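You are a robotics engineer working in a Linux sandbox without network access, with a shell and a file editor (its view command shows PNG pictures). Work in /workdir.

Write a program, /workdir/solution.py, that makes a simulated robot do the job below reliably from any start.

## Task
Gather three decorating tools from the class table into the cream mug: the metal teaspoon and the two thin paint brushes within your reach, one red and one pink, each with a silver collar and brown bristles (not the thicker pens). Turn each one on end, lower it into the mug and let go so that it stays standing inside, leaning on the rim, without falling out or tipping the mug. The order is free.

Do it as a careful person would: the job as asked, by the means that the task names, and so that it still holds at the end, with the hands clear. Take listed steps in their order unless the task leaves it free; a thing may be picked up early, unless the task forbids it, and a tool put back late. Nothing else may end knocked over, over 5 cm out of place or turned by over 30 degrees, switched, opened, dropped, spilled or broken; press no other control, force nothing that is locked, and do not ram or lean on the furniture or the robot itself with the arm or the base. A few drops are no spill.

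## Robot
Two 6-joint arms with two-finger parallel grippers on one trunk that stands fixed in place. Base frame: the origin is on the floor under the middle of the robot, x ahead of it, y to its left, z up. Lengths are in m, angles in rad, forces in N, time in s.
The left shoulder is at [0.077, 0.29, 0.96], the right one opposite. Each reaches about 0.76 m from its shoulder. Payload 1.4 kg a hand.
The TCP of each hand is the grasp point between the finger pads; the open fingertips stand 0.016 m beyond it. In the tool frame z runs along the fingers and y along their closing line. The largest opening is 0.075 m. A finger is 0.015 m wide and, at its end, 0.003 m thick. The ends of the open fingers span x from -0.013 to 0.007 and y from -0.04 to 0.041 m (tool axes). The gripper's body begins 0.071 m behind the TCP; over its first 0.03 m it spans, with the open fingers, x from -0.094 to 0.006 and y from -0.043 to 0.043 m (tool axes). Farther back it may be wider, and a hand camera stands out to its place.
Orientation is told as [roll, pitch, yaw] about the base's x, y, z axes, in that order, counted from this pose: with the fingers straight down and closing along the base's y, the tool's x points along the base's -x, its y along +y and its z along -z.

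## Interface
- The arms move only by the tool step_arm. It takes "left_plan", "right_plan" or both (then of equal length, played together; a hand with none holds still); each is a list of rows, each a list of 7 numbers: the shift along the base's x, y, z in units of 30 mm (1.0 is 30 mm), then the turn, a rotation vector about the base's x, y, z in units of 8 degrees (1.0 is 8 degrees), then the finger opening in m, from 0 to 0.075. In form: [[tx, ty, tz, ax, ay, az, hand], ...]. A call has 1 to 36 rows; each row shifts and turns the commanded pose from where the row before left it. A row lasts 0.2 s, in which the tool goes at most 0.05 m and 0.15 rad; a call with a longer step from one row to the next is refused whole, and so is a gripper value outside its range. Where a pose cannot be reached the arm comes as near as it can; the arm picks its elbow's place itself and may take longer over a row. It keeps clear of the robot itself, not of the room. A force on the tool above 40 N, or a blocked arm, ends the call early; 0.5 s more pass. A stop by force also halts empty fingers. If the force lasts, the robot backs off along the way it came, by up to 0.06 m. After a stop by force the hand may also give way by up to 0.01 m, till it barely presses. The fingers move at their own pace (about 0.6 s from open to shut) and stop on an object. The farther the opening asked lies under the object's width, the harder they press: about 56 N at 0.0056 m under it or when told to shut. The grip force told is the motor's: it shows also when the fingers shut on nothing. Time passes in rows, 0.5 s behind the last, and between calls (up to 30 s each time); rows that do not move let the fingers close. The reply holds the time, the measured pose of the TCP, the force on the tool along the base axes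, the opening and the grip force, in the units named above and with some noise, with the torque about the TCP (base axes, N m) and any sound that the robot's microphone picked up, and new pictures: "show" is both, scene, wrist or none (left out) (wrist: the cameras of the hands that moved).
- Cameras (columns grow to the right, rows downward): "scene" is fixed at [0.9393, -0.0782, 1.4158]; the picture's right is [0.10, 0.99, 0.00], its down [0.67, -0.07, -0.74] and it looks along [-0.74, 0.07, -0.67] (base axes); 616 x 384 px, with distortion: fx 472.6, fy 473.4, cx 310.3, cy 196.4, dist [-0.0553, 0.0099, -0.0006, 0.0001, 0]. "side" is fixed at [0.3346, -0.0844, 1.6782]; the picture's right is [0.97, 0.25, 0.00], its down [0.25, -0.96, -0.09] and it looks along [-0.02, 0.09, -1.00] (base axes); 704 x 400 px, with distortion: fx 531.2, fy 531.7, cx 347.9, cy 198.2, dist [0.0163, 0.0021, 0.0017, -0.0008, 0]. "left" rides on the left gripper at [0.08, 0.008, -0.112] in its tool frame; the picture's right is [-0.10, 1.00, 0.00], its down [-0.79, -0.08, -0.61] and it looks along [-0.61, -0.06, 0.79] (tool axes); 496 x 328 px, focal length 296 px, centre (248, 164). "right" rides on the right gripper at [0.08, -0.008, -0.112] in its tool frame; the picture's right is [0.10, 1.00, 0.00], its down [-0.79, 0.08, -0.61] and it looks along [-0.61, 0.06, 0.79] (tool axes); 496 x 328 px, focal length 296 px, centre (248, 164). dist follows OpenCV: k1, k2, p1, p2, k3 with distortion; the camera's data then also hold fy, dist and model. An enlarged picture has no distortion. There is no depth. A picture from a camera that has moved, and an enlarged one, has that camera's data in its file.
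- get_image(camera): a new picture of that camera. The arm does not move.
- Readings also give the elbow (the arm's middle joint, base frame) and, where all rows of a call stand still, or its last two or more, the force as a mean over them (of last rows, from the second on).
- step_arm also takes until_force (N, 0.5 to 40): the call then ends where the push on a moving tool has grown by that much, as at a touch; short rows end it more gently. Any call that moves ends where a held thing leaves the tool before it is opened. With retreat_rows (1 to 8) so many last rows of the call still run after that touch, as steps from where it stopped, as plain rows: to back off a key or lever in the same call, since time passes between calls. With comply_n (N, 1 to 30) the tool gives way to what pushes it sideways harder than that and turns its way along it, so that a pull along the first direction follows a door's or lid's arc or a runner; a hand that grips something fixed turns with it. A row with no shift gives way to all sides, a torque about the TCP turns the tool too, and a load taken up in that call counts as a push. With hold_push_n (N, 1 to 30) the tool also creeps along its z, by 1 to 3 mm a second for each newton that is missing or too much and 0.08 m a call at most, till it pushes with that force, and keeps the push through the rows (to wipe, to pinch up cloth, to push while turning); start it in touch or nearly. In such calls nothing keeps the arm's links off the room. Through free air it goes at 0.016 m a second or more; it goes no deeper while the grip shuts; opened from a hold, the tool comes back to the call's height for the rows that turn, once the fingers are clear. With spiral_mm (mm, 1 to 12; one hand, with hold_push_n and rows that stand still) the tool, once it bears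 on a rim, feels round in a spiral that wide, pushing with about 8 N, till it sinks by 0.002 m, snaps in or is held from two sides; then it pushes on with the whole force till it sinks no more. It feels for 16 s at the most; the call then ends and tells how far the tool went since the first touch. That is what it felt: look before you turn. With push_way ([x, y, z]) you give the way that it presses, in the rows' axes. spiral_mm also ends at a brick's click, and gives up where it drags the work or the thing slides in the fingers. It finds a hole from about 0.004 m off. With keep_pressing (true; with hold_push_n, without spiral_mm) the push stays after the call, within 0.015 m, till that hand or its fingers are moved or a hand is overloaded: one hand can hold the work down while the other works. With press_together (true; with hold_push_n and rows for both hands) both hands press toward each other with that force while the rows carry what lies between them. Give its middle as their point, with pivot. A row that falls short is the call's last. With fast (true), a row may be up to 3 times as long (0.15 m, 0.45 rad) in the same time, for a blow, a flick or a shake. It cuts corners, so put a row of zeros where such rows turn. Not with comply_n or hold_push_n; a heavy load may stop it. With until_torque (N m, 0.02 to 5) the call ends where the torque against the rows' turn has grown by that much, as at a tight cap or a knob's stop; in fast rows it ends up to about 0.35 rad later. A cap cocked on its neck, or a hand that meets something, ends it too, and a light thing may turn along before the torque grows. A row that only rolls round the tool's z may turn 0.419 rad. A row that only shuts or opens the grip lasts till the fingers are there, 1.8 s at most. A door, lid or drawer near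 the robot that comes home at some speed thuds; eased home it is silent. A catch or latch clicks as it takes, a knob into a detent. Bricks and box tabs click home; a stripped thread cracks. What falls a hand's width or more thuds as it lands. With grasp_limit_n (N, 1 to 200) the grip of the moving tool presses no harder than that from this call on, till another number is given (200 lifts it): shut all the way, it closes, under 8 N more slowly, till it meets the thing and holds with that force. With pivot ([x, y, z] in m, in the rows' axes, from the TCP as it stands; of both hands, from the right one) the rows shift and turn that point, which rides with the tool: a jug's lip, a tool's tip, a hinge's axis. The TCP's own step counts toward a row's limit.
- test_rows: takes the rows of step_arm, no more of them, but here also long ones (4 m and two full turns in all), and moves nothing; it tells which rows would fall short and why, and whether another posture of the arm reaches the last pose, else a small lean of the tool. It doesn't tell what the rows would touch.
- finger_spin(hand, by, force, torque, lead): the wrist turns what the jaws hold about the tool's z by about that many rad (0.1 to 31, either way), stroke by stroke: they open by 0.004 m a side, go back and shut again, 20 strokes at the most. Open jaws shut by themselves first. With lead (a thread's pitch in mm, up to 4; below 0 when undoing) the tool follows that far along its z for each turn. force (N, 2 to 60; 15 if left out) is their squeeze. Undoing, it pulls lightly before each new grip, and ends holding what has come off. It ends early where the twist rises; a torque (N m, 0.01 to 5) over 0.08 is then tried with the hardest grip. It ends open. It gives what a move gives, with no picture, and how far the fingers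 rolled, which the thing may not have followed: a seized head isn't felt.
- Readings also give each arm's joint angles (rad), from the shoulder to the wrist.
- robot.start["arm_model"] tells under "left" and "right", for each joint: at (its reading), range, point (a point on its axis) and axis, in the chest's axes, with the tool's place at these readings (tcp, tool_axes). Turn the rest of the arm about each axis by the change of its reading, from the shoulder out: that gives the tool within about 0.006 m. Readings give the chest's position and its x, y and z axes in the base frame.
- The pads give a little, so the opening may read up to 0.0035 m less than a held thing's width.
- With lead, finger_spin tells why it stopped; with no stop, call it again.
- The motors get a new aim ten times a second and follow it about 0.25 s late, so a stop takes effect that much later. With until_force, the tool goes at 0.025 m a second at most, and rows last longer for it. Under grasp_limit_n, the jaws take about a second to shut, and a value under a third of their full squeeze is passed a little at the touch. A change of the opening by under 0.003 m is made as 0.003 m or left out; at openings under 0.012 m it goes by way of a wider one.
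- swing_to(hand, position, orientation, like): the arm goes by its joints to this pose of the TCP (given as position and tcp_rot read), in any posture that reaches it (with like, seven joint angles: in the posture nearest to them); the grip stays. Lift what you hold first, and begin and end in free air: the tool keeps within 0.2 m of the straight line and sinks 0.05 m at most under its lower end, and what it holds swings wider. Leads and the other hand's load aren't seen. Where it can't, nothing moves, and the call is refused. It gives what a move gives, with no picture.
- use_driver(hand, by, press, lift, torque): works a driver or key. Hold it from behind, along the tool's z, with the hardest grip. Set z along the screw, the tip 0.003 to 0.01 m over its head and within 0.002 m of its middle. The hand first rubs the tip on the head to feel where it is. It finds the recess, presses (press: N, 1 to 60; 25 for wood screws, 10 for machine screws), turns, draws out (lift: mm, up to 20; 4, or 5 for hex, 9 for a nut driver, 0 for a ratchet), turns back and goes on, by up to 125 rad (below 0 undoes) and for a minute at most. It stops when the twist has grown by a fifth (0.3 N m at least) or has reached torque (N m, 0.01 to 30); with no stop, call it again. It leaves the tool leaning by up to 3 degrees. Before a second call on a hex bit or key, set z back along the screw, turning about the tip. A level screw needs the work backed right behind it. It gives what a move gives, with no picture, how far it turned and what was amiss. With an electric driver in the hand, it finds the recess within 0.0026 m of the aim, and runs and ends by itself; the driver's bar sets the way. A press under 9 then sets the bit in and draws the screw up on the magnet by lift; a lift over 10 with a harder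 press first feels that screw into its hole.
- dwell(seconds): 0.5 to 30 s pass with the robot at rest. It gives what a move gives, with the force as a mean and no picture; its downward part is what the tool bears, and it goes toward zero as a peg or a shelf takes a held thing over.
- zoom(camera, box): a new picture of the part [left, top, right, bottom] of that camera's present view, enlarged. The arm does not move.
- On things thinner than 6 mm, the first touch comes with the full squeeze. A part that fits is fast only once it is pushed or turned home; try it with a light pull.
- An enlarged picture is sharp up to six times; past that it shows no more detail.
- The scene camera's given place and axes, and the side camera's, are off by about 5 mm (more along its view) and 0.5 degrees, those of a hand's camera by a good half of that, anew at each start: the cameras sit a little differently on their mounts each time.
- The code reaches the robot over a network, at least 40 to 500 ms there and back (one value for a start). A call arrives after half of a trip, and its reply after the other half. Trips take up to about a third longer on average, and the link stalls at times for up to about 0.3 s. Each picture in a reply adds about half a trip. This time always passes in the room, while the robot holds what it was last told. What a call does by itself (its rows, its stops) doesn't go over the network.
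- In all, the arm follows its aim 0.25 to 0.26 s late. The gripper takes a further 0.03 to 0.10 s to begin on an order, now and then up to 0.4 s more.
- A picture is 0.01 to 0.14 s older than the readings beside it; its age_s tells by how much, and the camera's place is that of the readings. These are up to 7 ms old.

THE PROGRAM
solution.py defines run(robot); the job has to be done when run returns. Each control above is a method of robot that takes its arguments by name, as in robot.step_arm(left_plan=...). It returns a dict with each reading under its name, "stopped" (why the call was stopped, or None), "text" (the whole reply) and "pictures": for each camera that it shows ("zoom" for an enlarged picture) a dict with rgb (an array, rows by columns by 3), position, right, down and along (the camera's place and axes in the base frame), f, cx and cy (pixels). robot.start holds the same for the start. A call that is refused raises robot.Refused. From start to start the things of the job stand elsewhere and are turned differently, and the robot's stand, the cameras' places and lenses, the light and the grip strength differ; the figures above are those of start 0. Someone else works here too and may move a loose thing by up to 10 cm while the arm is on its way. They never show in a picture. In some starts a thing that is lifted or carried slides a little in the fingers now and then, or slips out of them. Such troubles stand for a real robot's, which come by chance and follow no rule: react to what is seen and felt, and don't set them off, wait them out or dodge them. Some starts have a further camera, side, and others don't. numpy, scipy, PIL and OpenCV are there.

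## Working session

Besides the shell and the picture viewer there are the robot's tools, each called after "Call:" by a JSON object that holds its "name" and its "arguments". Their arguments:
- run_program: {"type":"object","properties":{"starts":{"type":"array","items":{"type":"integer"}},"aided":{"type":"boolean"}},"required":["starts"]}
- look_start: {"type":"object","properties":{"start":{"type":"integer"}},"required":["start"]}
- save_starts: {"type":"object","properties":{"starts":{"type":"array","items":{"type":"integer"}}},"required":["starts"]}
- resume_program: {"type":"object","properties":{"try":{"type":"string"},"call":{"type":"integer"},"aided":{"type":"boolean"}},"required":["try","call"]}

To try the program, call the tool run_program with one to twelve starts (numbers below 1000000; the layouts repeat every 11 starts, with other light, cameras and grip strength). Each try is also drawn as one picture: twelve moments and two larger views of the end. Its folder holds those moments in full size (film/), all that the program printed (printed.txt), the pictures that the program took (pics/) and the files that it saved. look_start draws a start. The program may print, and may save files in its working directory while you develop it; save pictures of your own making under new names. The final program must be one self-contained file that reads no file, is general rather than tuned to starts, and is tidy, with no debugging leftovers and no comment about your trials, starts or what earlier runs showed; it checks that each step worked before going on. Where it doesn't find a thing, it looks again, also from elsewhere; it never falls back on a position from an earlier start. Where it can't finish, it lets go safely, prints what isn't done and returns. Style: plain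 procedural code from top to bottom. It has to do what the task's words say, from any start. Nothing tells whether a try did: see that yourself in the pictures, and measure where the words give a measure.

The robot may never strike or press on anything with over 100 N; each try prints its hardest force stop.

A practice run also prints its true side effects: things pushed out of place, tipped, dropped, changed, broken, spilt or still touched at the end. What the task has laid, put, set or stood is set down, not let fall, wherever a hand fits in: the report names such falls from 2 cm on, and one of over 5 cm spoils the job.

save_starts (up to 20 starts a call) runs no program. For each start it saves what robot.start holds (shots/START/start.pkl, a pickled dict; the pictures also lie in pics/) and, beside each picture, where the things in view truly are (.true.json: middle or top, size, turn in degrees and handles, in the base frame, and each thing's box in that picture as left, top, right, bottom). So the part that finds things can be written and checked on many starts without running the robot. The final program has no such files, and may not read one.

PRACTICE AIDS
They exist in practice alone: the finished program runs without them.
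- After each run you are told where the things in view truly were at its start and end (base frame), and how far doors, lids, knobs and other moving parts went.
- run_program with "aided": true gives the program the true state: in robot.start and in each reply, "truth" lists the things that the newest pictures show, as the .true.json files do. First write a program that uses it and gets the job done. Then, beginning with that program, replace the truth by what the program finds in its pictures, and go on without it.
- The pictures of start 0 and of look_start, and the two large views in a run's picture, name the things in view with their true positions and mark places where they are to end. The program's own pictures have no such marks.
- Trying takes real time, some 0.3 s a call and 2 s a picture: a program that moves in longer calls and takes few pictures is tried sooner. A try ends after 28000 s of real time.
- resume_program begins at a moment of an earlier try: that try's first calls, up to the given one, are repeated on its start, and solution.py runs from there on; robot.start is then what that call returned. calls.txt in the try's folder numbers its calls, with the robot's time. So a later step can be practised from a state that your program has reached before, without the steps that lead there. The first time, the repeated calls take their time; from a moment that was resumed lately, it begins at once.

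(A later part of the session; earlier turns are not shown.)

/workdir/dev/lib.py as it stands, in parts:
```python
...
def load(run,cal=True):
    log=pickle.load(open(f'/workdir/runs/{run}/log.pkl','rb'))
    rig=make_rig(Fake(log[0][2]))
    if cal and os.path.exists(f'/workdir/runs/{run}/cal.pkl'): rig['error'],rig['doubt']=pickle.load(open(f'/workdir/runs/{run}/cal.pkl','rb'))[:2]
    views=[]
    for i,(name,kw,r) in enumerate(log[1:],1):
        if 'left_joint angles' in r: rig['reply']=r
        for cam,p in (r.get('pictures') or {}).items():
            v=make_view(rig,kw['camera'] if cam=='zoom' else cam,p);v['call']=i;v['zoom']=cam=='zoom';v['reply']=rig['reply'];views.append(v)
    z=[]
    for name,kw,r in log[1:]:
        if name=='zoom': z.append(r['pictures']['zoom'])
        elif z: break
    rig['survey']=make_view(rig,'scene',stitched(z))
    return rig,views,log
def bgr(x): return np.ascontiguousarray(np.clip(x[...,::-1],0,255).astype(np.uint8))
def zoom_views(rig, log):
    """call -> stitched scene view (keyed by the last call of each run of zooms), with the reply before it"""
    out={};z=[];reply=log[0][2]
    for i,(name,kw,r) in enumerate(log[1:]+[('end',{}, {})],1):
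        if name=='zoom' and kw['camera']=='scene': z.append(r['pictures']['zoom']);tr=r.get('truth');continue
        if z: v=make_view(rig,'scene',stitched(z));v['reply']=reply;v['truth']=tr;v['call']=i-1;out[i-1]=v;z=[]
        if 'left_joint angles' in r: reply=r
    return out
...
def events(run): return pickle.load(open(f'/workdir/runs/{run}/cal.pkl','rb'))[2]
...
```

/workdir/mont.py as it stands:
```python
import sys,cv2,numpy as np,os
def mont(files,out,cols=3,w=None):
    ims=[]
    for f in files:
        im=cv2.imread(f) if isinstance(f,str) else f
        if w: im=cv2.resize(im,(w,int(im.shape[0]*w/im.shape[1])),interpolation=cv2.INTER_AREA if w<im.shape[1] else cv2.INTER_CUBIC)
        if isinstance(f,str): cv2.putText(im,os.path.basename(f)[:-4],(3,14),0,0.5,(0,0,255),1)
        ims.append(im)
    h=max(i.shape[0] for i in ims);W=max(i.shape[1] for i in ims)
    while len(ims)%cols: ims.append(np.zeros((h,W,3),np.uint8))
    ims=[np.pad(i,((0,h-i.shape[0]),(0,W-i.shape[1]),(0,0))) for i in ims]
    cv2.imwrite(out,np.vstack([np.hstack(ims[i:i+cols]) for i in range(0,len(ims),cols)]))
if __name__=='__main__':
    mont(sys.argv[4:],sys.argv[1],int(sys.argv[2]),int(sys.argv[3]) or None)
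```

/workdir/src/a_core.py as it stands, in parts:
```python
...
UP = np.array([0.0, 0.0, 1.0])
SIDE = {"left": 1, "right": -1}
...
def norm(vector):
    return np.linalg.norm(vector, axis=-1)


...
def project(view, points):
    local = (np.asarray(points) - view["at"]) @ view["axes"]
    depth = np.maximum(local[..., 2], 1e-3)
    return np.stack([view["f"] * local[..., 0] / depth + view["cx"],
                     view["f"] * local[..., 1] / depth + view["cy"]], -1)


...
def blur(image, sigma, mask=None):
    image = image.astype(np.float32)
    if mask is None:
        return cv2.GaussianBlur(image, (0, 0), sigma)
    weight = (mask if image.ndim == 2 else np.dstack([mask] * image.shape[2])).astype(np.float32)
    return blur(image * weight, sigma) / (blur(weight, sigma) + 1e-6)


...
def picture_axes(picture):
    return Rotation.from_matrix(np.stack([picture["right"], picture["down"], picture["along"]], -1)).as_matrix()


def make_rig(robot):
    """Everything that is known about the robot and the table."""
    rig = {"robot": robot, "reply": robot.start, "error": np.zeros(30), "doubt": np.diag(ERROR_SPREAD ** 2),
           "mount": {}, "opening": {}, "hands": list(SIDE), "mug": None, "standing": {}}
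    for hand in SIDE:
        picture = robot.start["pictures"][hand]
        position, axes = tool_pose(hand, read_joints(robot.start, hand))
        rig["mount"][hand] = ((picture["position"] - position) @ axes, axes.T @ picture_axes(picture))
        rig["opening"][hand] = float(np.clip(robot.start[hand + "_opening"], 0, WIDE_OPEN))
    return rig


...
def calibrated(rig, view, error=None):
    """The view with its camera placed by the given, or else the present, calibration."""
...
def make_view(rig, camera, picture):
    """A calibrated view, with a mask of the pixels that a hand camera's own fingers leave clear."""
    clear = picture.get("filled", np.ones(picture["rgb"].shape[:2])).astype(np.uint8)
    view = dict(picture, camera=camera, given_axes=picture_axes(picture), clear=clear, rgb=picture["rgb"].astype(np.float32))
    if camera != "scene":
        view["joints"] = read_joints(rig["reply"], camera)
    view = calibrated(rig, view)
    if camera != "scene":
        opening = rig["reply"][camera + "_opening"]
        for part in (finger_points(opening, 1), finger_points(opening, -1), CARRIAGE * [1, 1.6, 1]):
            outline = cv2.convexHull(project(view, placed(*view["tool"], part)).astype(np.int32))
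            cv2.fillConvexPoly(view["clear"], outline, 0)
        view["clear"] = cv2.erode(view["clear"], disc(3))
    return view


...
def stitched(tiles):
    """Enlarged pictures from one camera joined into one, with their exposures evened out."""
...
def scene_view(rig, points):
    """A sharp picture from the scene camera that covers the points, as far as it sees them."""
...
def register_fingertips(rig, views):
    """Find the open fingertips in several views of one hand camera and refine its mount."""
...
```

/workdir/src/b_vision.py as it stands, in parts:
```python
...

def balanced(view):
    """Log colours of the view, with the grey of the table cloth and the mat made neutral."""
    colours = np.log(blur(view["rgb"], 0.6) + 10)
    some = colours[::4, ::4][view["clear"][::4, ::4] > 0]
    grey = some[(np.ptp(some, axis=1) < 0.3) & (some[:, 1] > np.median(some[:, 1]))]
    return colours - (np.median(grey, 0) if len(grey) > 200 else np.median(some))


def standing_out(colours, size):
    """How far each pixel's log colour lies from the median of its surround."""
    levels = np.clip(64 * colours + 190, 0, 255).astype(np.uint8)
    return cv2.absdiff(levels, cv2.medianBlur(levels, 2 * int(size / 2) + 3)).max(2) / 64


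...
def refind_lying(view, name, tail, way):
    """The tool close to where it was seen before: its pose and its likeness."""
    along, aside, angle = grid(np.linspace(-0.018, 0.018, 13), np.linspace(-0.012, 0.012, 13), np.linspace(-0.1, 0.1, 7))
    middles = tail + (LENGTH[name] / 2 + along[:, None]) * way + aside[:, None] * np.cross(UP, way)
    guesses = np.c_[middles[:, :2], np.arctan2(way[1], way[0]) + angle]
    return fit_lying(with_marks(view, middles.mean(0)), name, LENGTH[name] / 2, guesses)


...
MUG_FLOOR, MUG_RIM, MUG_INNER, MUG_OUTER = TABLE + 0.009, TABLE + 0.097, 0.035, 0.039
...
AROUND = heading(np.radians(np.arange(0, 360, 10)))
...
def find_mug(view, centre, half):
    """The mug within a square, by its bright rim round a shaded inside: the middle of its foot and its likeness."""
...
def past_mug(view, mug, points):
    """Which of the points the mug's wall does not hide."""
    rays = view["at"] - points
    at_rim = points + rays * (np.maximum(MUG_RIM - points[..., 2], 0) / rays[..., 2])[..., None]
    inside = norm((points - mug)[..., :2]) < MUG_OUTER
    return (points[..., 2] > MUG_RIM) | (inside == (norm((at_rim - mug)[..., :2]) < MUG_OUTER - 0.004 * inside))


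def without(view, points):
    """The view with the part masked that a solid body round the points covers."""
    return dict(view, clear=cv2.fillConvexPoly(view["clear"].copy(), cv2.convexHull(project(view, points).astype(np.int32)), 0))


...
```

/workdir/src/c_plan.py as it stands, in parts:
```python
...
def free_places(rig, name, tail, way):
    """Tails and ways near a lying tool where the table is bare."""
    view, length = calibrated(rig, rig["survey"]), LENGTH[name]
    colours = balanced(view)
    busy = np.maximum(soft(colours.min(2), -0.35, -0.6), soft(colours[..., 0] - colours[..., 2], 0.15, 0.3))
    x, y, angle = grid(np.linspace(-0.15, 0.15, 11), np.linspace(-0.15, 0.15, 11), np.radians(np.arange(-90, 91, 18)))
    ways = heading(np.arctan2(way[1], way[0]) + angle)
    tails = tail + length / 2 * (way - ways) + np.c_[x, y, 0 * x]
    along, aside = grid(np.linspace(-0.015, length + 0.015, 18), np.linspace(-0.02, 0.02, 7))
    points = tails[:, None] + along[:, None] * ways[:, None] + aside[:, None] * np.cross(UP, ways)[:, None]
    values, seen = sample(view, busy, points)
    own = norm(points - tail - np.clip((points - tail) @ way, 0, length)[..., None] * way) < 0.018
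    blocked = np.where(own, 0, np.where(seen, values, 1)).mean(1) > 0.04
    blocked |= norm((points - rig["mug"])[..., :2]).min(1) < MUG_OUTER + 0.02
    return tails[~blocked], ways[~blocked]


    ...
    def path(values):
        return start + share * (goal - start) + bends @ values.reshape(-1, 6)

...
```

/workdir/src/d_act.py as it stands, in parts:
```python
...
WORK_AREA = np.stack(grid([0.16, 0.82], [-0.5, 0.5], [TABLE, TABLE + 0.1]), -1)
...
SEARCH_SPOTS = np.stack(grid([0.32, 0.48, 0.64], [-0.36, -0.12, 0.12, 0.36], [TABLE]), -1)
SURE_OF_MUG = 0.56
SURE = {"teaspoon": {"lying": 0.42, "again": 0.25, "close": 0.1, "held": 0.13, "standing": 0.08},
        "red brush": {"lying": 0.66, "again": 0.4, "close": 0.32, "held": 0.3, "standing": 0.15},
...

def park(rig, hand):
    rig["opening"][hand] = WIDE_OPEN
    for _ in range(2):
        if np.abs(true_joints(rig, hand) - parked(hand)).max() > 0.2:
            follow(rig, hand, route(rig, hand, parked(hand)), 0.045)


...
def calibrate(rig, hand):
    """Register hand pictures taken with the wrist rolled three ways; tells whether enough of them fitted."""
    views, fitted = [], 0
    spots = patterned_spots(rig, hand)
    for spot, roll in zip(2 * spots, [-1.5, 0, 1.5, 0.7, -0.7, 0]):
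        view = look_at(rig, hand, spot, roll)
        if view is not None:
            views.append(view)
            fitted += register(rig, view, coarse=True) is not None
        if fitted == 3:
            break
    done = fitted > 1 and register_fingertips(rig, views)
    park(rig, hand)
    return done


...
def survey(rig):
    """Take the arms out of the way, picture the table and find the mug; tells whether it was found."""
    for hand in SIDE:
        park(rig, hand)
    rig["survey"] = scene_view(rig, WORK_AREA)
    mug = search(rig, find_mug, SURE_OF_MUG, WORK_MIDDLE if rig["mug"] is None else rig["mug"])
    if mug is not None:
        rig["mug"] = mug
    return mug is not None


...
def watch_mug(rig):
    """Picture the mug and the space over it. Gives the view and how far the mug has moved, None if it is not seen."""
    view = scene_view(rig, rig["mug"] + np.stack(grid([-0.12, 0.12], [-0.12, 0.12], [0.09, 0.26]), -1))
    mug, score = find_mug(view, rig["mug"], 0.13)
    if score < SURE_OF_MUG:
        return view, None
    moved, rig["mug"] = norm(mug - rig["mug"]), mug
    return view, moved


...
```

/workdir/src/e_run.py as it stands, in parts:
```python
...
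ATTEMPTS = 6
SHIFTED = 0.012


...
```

```bash
cd /workdir; cat mkbench.py t17.py t20.py t21.py t22.py | head -200
```

```text
exec(open('dev/lib.py').read())
B=[]
def slim(v):
    v={k:v[k] for k in('rgb','clear','at','axes','f','cx','cy','camera','tool') if k in v};v['rgb']=np.clip(v['rgb'],0,255).astype(np.uint8);return v
def pose_of(t,name):
    c=np.array(t['centre'])
    if name=='teaspoon': u=c-np.array(t['handles'][0]);u=u/norm(u) if t['foot_top_z'][1]>0.8 else heading(np.radians(t['yaw']))
    else: u=heading(np.radians(t['yaw']))
    return c,u
for run in sorted(os.path.basename(os.path.dirname(p)) for p in glob.glob('runs/*/cal.pkl')):
    if run[:3]=='006':
        rig,views,log=load(run);L=layout(int(run.split('start')[1]))
        B.append(dict(run=run,tag='scene',view=slim(calibrated(rig,rig['survey'])),truth={n:L[k][:2] for n,k in(('teaspoon','spoon'),('red brush','red'),('pink brush','pink'))},standing={},mug=L['mug'][0]));continue
    if run[:3] not in sys.argv[1:]: continue
    rig,views,log=load(run);Z=zoom_views(rig,log);V={v['call']:v for v in views if not v['zoom']}
    for e in events(run):
        v=Z.get(e['call']) or V.get(e['call'])
        if v is None: continue
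        rig['error']=e['error'];truth={}
        for n in list(LENGTH)+['mug']:
            t=true_thing(log[e['call']][2],n)
            if t: truth[n]=pose_of(t,n)+(t,)
        d=dict(e,run=run,view=slim(calibrated(rig,v)),truth=truth)
        if 'hand' in e: rig['reply']=v['reply'];d['pose']=tool_pose(e['hand'],true_joints(rig,e['hand']));d['opening']=v['reply'][e['hand']+'_opening']
        B.append(d)
pickle.dump(B,open('dev/bench.pkl','wb'));print(len(B))
exec(open('dev/lib.py').read())
if len(sys.argv)>1: exec(open(sys.argv[1]).read())
B=pickle.load(open('dev/bench.pkl','rb'));name='teaspoon'
def job(k):
    b=B[k];v=dict(b['view'],rgb=b['view']['rgb'].astype(np.float32));pos=None;neg=None
    t=b['truth'].get(name);lying=t is not None and 0.7<t[0][2]<0.75
    if b['tag']=='scene': centre,half=WORK_MIDDLE,0.45
    else: centre,half=b['tail']+0.07*b['way'],0.14
    if lying:
        (tl,w),s=refind_lying(v,name,t[0]-0.07*t[1],t[1])
        pos=(s,None if tl is None else (tl+0.07*w-t[0])[:2]*1000,None if tl is None else np.degrees(np.arccos(min(w@t[1],1))))
        m=np.zeros_like(v['clear']);cv2.fillConvexPoly(m,cv2.convexHull(project(v,(t[0]+0.047*t[1]+0.035*AROUND)).astype(np.int32)),1)
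        global within_reach
        old=within_reach;within_reach=lambda p:old(p)&(norm(p-t[0]-0.035*t[1])>0.06)
    f,s=find_lying(v,name,centre,half);neg=(s,*(f or (None,None)))
    if lying: within_reach=old
    return k,pos,neg
ks=[k for k,b in enumerate(B) if b['tag']=='scene' or b['tag'] in('hover','near') and b['name']==name]
from multiprocessing import Pool
cv2.setNumThreads(1)
R=Pool(2).map(job,ks);pickle.dump(R,open('dev/t17.pkl','wb'))
for tag in('scene','hover','near'):
    r=[x for x in R if B[x[0]]['tag']==tag]
    print(tag,'pos',np.sort([x[1][0] for x in r if x[1]]).round(2))
    print('   bad',[(B[x[0]]['run'],round(x[1][0],2),x[1][1],x[1][2]) for x in r if x[1] and (x[1][1] is None or norm(x[1][1])>20 or x[1][2]>5)])
    print('   neg',np.sort([x[2][0] for x in r])[::-1][:10].round(2))
out=[]
def crop(k,tl,w,s):
    v=B[k]['view'];a,h=np.meshgrid(np.arange(-0.03,0.17,0.0006),np.arange(-0.035,0.035,0.0006))
    im=bgr(sample(v,v['rgb'],tl+a[...,None]*w+h[...,None]*np.cross(UP,w))[0]);cv2.putText(im,'%s %s %.2f'%(B[k]['run'],B[k]['tag'],s),(3,12),0,0.45,(0,0,255),1);return im
for k,pos,neg in sorted([x for x in R if x[1]],key=lambda x:x[1][0])[:12]:
    t=B[k]['truth'][name];out.append(crop(k,t[0]-0.07*t[1]+(np.r_[pos[1],0]/1000 if pos[1] is not None else 0),t[1],pos[0]))
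for k,pos,neg in sorted(R,key=lambda x:-x[2][0])[:12]: out.append(crop(k,neg[1],neg[2],neg[0]))
mont(out,'v/m.png',4)
exec(open('dev/lib.py').read())
B=pickle.load(open('dev/bench.pkl','rb'))
def V(b): return dict(b['view'],rgb=b['view']['rgb'].astype(np.float32))
def job(k):
    b=B[k];v=V(b);name=b['name'];t=b['truth'].get(name)
    if b['tag'] in('hover','near'):
        (tl,w),s=refind_lying(v,name,b['tail'],b['way']);there=t is not None and norm((t[0]-b['tail']-LENGTH[name]/2*b['way'])[:2])<0.025
        n=np.cross(UP,b['way']);d=tl-b['tail']
        off=max(refind_lying(v,name,b['tail']+x*n,b['way'])[1] for x in(-0.045,0.045))
        return k,there,s,d@b['way']*1000,(d+(LENGTH[name]/2)*(w-b['way']))@n*1000,off,None if t is None else (tl+LENGTH[name]/2*w-t[0])@w*1000
    before=V([x for x in B[:k] if x['tag']=='scene'][-1]);g,s=find_held(v,before,name,b['grip'],b['pose'],b['opening'],b['mug']);p,R=b['pose']
    mid=lambda g:p+R@(g['foot']+LENGTH[name]/2*g['rise'])
    return k,s,g,None if t is None else (t[0]-mid(b['grip']))*1000,None if t is None else (t[0]-mid(g))*1000
from multiprocessing import Pool
cv2.setNumThreads(1)
if 'l' in sys.argv[1]:
  for tag in('hover','near'):
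    for name in LENGTH:
        r=Pool(2).map(job,[k for k,b in enumerate(B) if b['tag']==tag and b['name']==name])
        print(tag,name,'there',np.sort([x[2] for x in r if x[1]]).round(2)[:8],'gone',np.round([x[2] for x in r if not x[1]],2),'off',np.sort([x[5] for x in r]).round(2)[::-1][:4])
        print('    along',np.round([x[3] for x in r if x[1]]),'lat',np.round([x[4] for x in r if x[1]]),'vs truth',np.round([x[6] for x in r if x[1]]))
if 'h' in sys.argv[1]:
    out=[]
    for name in LENGTH:
      if len(sys.argv)>2 and sys.argv[2] not in name: continue
      for k,s,g,d0,d1 in Pool(2).map(job,[k for k,b in enumerate(B) if b['tag']=='entry' and b['name']==name]):
        b=B[k];v=V(b);p,R=b['pose'];print(b['run'],name,b['grip']['by_head'],round(s,2),'dfoot',np.round((g['foot']-b['grip']['foot'])*1000),'truth-nominal',d0 is not None and d0.round(),'truth-fit',d1 is not None and d1.round())
        im=bgr(v['rgb'])
        for gg,col in((b['grip'],(255,0,0)),(g,(0,255,0))):
            f=p+R@gg['foot'];draw_line(im,v,f,f+LENGTH[name]*R@gg['rise'],col)
        c=project(v,p+R@(b['grip']['foot']+0.07*b['grip']['rise']));h=v['f']*0.09/norm(p-v['at'])
        im=cv2.warpAffine(im,np.array([[135/h,0,135-c[0]*135/h],[0,135/h,135-c[1]*135/h]]),(270,270),flags=cv2.INTER_AREA);cv2.putText(im,'%s %.2f'%(b['run'],s),(3,12),0,0.45,(0,0,255),1);out.append(im)
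    mont(out,'v/m.png',6)
exec(open('dev/lib.py').read())
B=pickle.load(open('dev/bench.pkl','rb'))
def V(b): return dict(b['view'],rgb=b['view']['rgb'].astype(np.float32))
def job(k):
    b=B[k];s=B[k+1]
    if s['tag']!='scene' or s['run']!=b['run']: return None
    vs=[V(b),V(s)];f=[find_mug(v,s['mug'],0.03) for v in vs];mugs=[x[0] for x in f]
    heads={x['name']:x['grip']['by_head'] for x in B if x['run']==b['run'] and x['tag']=='above'}
    res={}
    for name in LENGTH:
        t0=time.time();(foot,rise),sc=find_standing(vs,mugs,name,heads.get(name,False));t=b['truth'].get(name) or s['truth'].get(name);tm=b['truth'].get('mug') or s['truth'].get('mug')
        err=None
        if name in b['standing'] and t and tm: mc=tm[0]-0.019*tm[1];err=norm((foot+LENGTH[name]/2*rise-(t[0]-mc))[:2])*1000
        res[name]=(name in b['standing'],sc,foot,rise,err,time.time()-t0)
    return k,res,mugs,[x[1] for x in f]
from multiprocessing import Pool
cv2.setNumThreads(1)
R=[r for r in Pool(2).map(job,[k for k,b in enumerate(B[:-1]) if b['tag']=='above']) if r]
for name in LENGTH:
    r=[x[1][name] for x in R];r.sort(key=lambda x:x[1])
    print(name,'in',np.round([x[1] for x in r if x[0]],2),'\n  err',np.round([x[4] or -1 for x in r if x[0]]),'\n  out',np.round([x[1] for x in r if not x[0]],2),'t',max(x[5] for x in r))
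print('mug wrist score',np.sort([x[3][0] for x in R])[:5],'wrist-scene',np.round([norm(x[2][0]-x[2][1])*1000 for x in R]))
out=[]
bad=sorted(R,key=lambda x:-max([(y[4] or 0) for y in x[1].values()]))[:9]
for k,res,mugs,_ in bad:
    for b,m in zip(B[k:k+2],mugs):
        v=V(b);c=project(v,m+0.09*UP);h=v['f']*0.075/norm(m+0.1*UP-v['at']);z=135/h
        im=cv2.warpAffine(bgr(v['rgb']),np.array([[z,0,135-c[0]*z],[0,z,135-c[1]*z]]),(270,270),flags=cv2.INTER_CUBIC);v2=dict(v,f=v['f']*z,cx=135+(v['cx']-c[0])*z,cy=135+(v['cy']-c[1])*z)
        for (name,y),col in zip(res.items(),[(255,0,0),(0,255,0),(0,255,255)]):
            if y[0]: draw_line(im,v2,m+y[2],m+y[2]+LENGTH[name]*y[3],col)
        cv2.putText(im,b['run']+' '+' '.join('%.2f'%y[1] for y in res.values()),(3,12),0,0.45,(0,0,255),1);out.append(im)
mont(out,'v/m.png',6)
exec(open('dev/lib.py').read())
B=pickle.load(open('dev/bench.pkl','rb'))
def V(b): return dict(b['view'],rgb=b['view']['rgb'].astype(np.float32))
def job(k):
    b=B[k];s=B[k+1]
    if s['tag']!='scene' or s['run']!=b['run']: return None
    vs=[V(b),V(s)];f=[find_mug(v,s['mug'],0.03) for v in vs];mugs=[x[0] for x in f]
    name=b['name']
    (foot,rise),sc=find_standing(vs,mugs,name,b['grip']['by_head']);t=b['truth'].get(name) or s['truth'].get(name);tm=b['truth'].get('mug') or s['truth'].get('mug')
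    mc=tm[0]-0.019*tm[1];err=norm((foot+LENGTH[name]/2*rise-(t[0]-mc))[:2])*1000
    return k,sc,foot,rise,err,mugs,b['standing'][name]
from multiprocessing import Pool
cv2.setNumThreads(1)
R=[r for r in Pool(2).map(job,[k for k,b in enumerate(B[:-1]) if b['tag']=='above' and b['name']==sys.argv[1]]) if r]
out=[]
for k,sc,foot,rise,err,mugs,(pf,pr) in R:
    print(B[k]['run'],B[k]['grip']['by_head'],list(B[k]['standing']),round(sc,2),round(err),'dir fit',np.degrees(np.arctan2(rise[1],rise[0])).round(),'pred',np.degrees(np.arctan2(pr[1],pr[0])).round())
    for b,m in zip(B[k:k+2],mugs):
        v=V(b);c=project(v,m+0.09*UP);h=v['f']*0.075/norm(m+0.1*UP-v['at']);z=120/h
        im=cv2.warpAffine(bgr(v['rgb']),np.array([[z,0,120-c[0]*z],[0,z,120-c[1]*z]]),(240,240),flags=cv2.INTER_CUBIC);v2=dict(v,f=v['f']*z,cx=120+(v['cx']-c[0])*z,cy=120+(v['cy']-c[1])*z)
        draw_line(im,v2,m+foot,m+foot+LENGTH[sys.argv[1]]*rise,(255,0,0))
        cv2.putText(im,b['run']+' %.2f'%sc,(3,12),0,0.45,(0,0,255),1);out.append(im)
mont(out,'v/m.png',6)
```

```bash
cd /workdir && python3 - <<'EOF'
import re
p='src/b_vision.py';s=open(p).read()
old=s[s.index('def balanced(view):'):s.index('def standing_out')]
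new='''def grey_of(view, cast, spread):
    """Log colour of the view's bright pixels that are tinted like the cast: mostly the table cloth and the mat."""
    some = np.log(blur(view["rgb"], 0.6)[::4, ::4][view["clear"][::4, ::4] > 0] + 10)
    grey = some[(np.ptp(some - cast, axis=1) < spread) & (some[:, 1] > np.median(some[:, 1]))]
    return np.median(grey, 0) if len(grey) > 200 else np.median(some) + cast


def colour_cast(views):
    """The tint of a camera, from views that are filled by the table."""
    grey = np.median([grey_of(view, np.zeros(3), 0.3) for view in views], 0)
    return grey - grey[1]


def balanced(view):
    """Log colours of the view, with the grey of the table cloth and the mat made neutral."""
    cast = colour_cast([view]) if view["cast"] is None else view["cast"]
    return np.log(blur(view["rgb"], 0.6) + 10) - cast - grey_of(view, cast, 0.1)[1]


'''
s=s.replace(old,new);open(p,'w').write(s)
p='src/a_core.py';s=open(p).read()
s=s.replace('''"mount": {}, "opening": {}, "hands"''','''"mount": {}, "cast": {}, "opening": {}, "hands"''')
s=s.replace('''    view = dict(picture, camera=camera, given_axes=picture_axes(picture), clear=clear, rgb=picture["rgb"].astype(np.float32))
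''','''    view = dict(picture, camera=camera, given_axes=picture_axes(picture), clear=clear, cast=rig["cast"].get(camera),
                rgb=picture["rgb"].astype(np.float32))
''')
open(p,'w').write(s)
p='src/d_act.py';s=open(p).read()
s=s.replace('''    done = fitted > 1 and register_fingertips(rig, views)
    park(rig, hand)
    return done
''','''    park(rig, hand)
    if fitted < 2:
        return False
    rig["cast"][hand] = colour_cast(views)
    return register_fingertips(rig, views)
''')
s=s.replace('''    rig["survey"] = scene_view(rig, WORK_AREA)
''','''    rig["survey"] = scene_view(rig, WORK_AREA)
    rig["cast"]["scene"] = colour_cast([rig["survey"]])
''')
open(p,'w').write(s)
p='dev/lib.py';s=open(p).read()
s=s.replace('''    rig['survey']=make_view(rig,'scene',stitched(z))
''','''    rig['survey']=make_view(rig,'scene',stitched(z))
    rig['cast']['scene']=colour_cast([rig['survey']])
    for h in SIDE:
        vs=[v for v in views if v['camera']==h and not v['zoom']][:3]
        if vs: rig['cast'][h]=colour_cast(vs)
    for v in views: v['cast']=rig['cast'].get(v['camera'])
''')
open(p,'w').write(s)
EOF
cat > t29.py <<'EOF'
exec(open('dev/lib.py').read())
def old_balanced(view):
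    colours = np.log(blur(view["rgb"], 0.6) + 10)
    some = colours[::4, ::4][view["clear"][::4, ::4] > 0]
    grey = some[(np.ptp(some, axis=1) < 0.3) & (some[:, 1] > np.median(some[:, 1]))]
    return colours - (np.median(grey, 0) if len(grey) > 200 else np.median(some))
new_balanced=balanced
def job(run):
    global balanced
    rig,views,log=load(run);Z=zoom_views(rig,log);V={v['call']:v for v in views if not v['zoom']};res={}
    for e in events(run):
        v=Z.get(e['call']) or V.get(e['call'])
        if v is None: continue
        rig['error']=e['error'];v=calibrated(rig,v);r=[]
        for balanced in(old_balanced,new_balanced):
            if e['tag'] in('watch','above','scene'): r.append(find_mug(v,e['mug'],0.13 if e['tag']!='above' else 0.03)[1])
            if e['tag'] in('hover','near'): r.append(refind_lying(v,e['name'],e['tail'],e['way'])[1])
        if r: res.setdefault(e['tag']+(e['name'][:1] if e['tag'] in('hover','near') else ''),[]).append(r)
    return res
from multiprocessing import Pool
cv2.setNumThreads(1)
runs=sorted(os.path.basename(p) for p in glob.glob('runs/01[02]*'))
R=Pool(2).map(job,runs)
for tag in sorted(set(k for r in R for k in r)):
    a=np.array([x for r in R for x in r.get(tag,[])]);o=np.argsort(a.min(1))[:12]
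    print(tag,len(a),'mean',a.mean(0),'lowest',' '.join('%.2f>%.2f'%tuple(x) for x in a[o]))
EOF
time python3 t29.py
```

```text
above 29 mean [0.825 0.826] lowest 0.70>0.70 0.71>0.71 0.74>0.78 0.76>0.75 0.79>0.80 0.80>0.79 0.81>0.82 0.81>0.81 0.82>0.82 0.82>0.82 0.82>0.82 0.83>0.83
hoverp 11 mean [0.791 0.789] lowest 0.63>0.63 0.68>0.67 0.72>0.73 0.76>0.75 0.78>0.78 0.80>0.80 0.81>0.82 0.81>0.82 0.86>0.86 0.90>0.88 0.93>0.93
hoverr 16 mean [0.708 0.708] lowest 0.00>0.00 0.00>0.00 0.69>0.69 0.74>0.73 0.76>0.76 0.77>0.77 0.81>0.81 0.81>0.81 0.83>0.82 0.83>0.83 0.84>0.84 0.84>0.85
hovert 16 mean [0.518 0.518] lowest 0.02>0.02 0.33>0.33 0.40>0.40 0.44>0.44 0.47>0.47 0.47>0.47 0.49>0.49 0.56>0.56 0.57>0.57 0.58>0.58 0.58>0.59 0.66>0.66
nearp 11 mean [0.704 0.71 ] lowest 0.50>0.50 0.51>0.51 0.64>0.64 0.66>0.68 0.71>0.70 0.75>0.75 0.76>0.78 0.76>0.76 0.80>0.80 0.84>0.81 0.83>0.88
nearr 14 mean [0.624 0.635] lowest 0.08>0.08 0.08>0.08 0.50>0.50 0.57>0.59 0.64>0.67 0.69>0.70 0.71>0.71 0.71>0.76 0.71>0.71 0.78>0.84 0.78>0.78 0.80>0.80
neart 15 mean [0.418 0.418] lowest 0.07>0.07 0.18>0.18 0.22>0.22 0.34>0.34 0.37>0.37 0.42>0.42 0.45>0.45 0.46>0.47 0.48>0.48 0.49>0.49 0.51>0.52 0.52>0.52
scene 60 mean [0.825 0.824] lowest 0.62>0.62 0.65>0.65 0.71>0.71 0.72>0.72 0.72>0.72 0.76>0.75 0.75>0.75 0.75>0.75 0.76>0.76 0.76>0.76 0.77>0.77 0.77>0.77
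watch 122 mean [0.663 0.78 ] lowest 0.00>0.82 0.00>0.80 0.00>0.80 0.00>0.77 0.00>0.66 0.00>0.79 0.00>0.73 0.00>0.81 0.00>0.80 0.00>0.88 0.00>0.55 0.00>0.83
real	1m1.777s
user	1m46.055s
sys	0m3.289s
```

```bash
cd /workdir
cat > t30.py <<'EOF'
exec(open('dev/lib.py').read())
def job(run):
    rig,views,log=load(run);Z=zoom_views(rig,log);res=[]
    for e in events(run):
        if e['tag']!='watch': continue
        rig['error']=e['error'];v=calibrated(rig,Z[e['call']]);m,s=find_mug(v,e['mug'],0.13)
        v2=without(v,np.vstack([e['mug']+(MUG_OUTER+0.004)*AROUND+h*UP for h in(0.05,0.097)]))
        s2=find_mug(v2,e['mug'],0.13)[1]
        c=project(v,e['mug']+0.12*UP);h=v['f']*0.13/norm(e['mug']+0.1*UP-v['at'])
        im=cv2.warpAffine(bgr(v['rgb']),np.array([[165/h,0,165-c[0]*165/h],[0,165/h,165-c[1]*165/h]]),(330,330),flags=cv2.INTER_CUBIC)
        cv2.putText(im,'%s %d %.2f'%(run,e['call'],s),(3,14),0,0.5,(0,0,255),1)
        res.append((s,s2,norm(m-e['mug']) if m is not None else -1,im))
    return res
from multiprocessing import Pool
cv2.setNumThreads(1)
runs=sorted(os.path.basename(p) for p in glob.glob('runs/01[02]*'))
R=sorted(sum(Pool(2).map(job,runs),[]),key=lambda x:x[0])
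print('low',np.round([x[0] for x in R[:20]],2));print('false',np.sort([x[1] for x in R])[::-1][:12].round(2));print('moved',np.sort([x[2] for x in R])[::-1][:10]*1000)
mont([x[3] for x in R[:8]],'v/m.png',4)
EOF
python3 t30.py
```

```text
low [0.55 0.58 0.58 0.63 0.66 0.66 0.66 0.66 0.66 0.67 0.67 0.67 0.68 0.68 0.68 0.68 0.69 0.69 0.69 0.69]
false [0.4  0.39 0.38 0.38 0.38 0.38 0.38 0.38 0.38 0.38 0.38 0.38]
moved [3.023 1.352 1.125 1.125 0.839 0.839 0.839 0.839 0.75  0.75 ]
```

View /workdir/v/m.png

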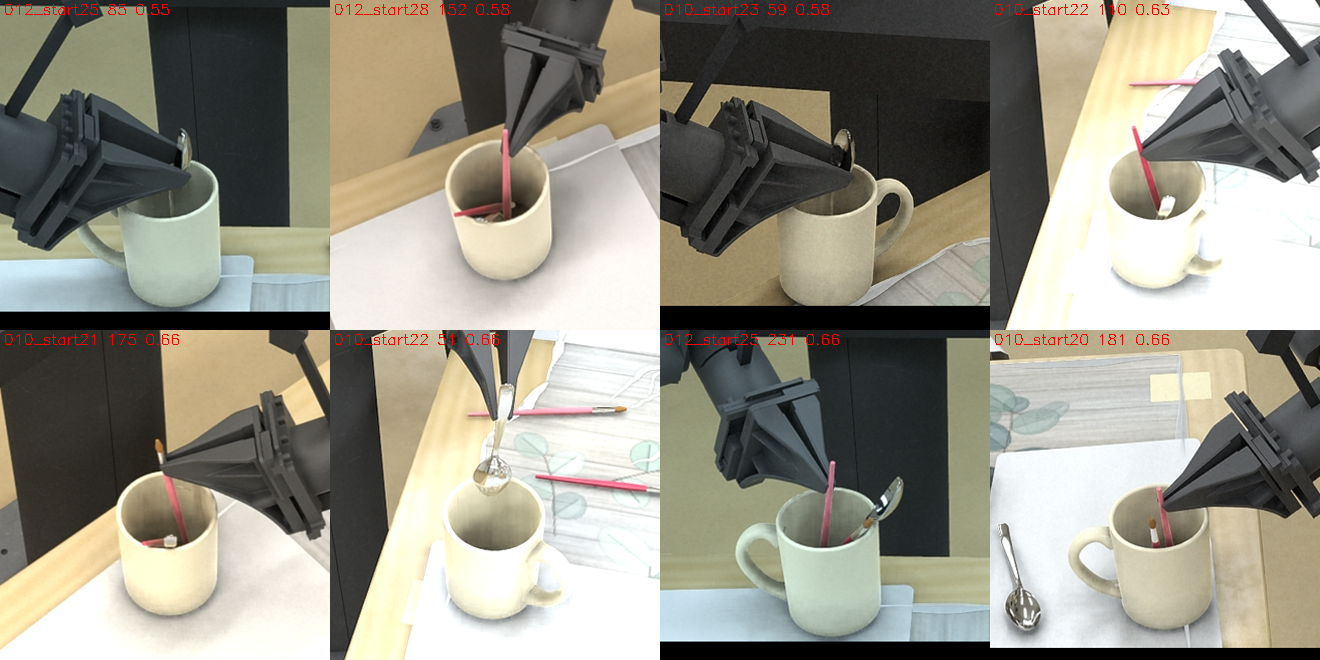

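```bash
cd /workdir && python3 - <<'EOF'
p='src/d_act.py';s=open(p).read()
s=s.replace('''    if score < SURE_OF_MUG:
        return view, None
    moved, rig["mug"]''','''    if score < STILL_THE_MUG or (score < SURE_OF_MUG and norm(mug - rig["mug"]) > SHIFTED):
        return view, None
    moved, rig["mug"]''')
s=s.replace('SURE_OF_MUG = 0.56\n','SURE_OF_MUG, STILL_THE_MUG = 0.56, 0.43\nSHIFTED = 0.012\n')
open(p,'w').write(s)
p='src/e_run.py';s=open(p).read()
s=s.replace('SHIFTED = 0.012\n','')
open(p,'w').write(s)
p='src/c_plan.py';s=open(p).read()
s=s.replace('''    blocked = np.where(own, 0, np.where(seen, values, 1)).mean(1) > 0.04
''','''    blocked = np.where(own, 0, np.where(seen & past_mug(view, rig["mug"], points), values, 1)).mean(1) > 0.04
''')
open(p,'w').write(s)
EOF
python3 build.py dev/trace.py; df -h /workdir | tail -1; du -sh runs
```

```text
1384 lines
/dev/vda        252G  4.5G   77G   6% /
2.5G	runs
```

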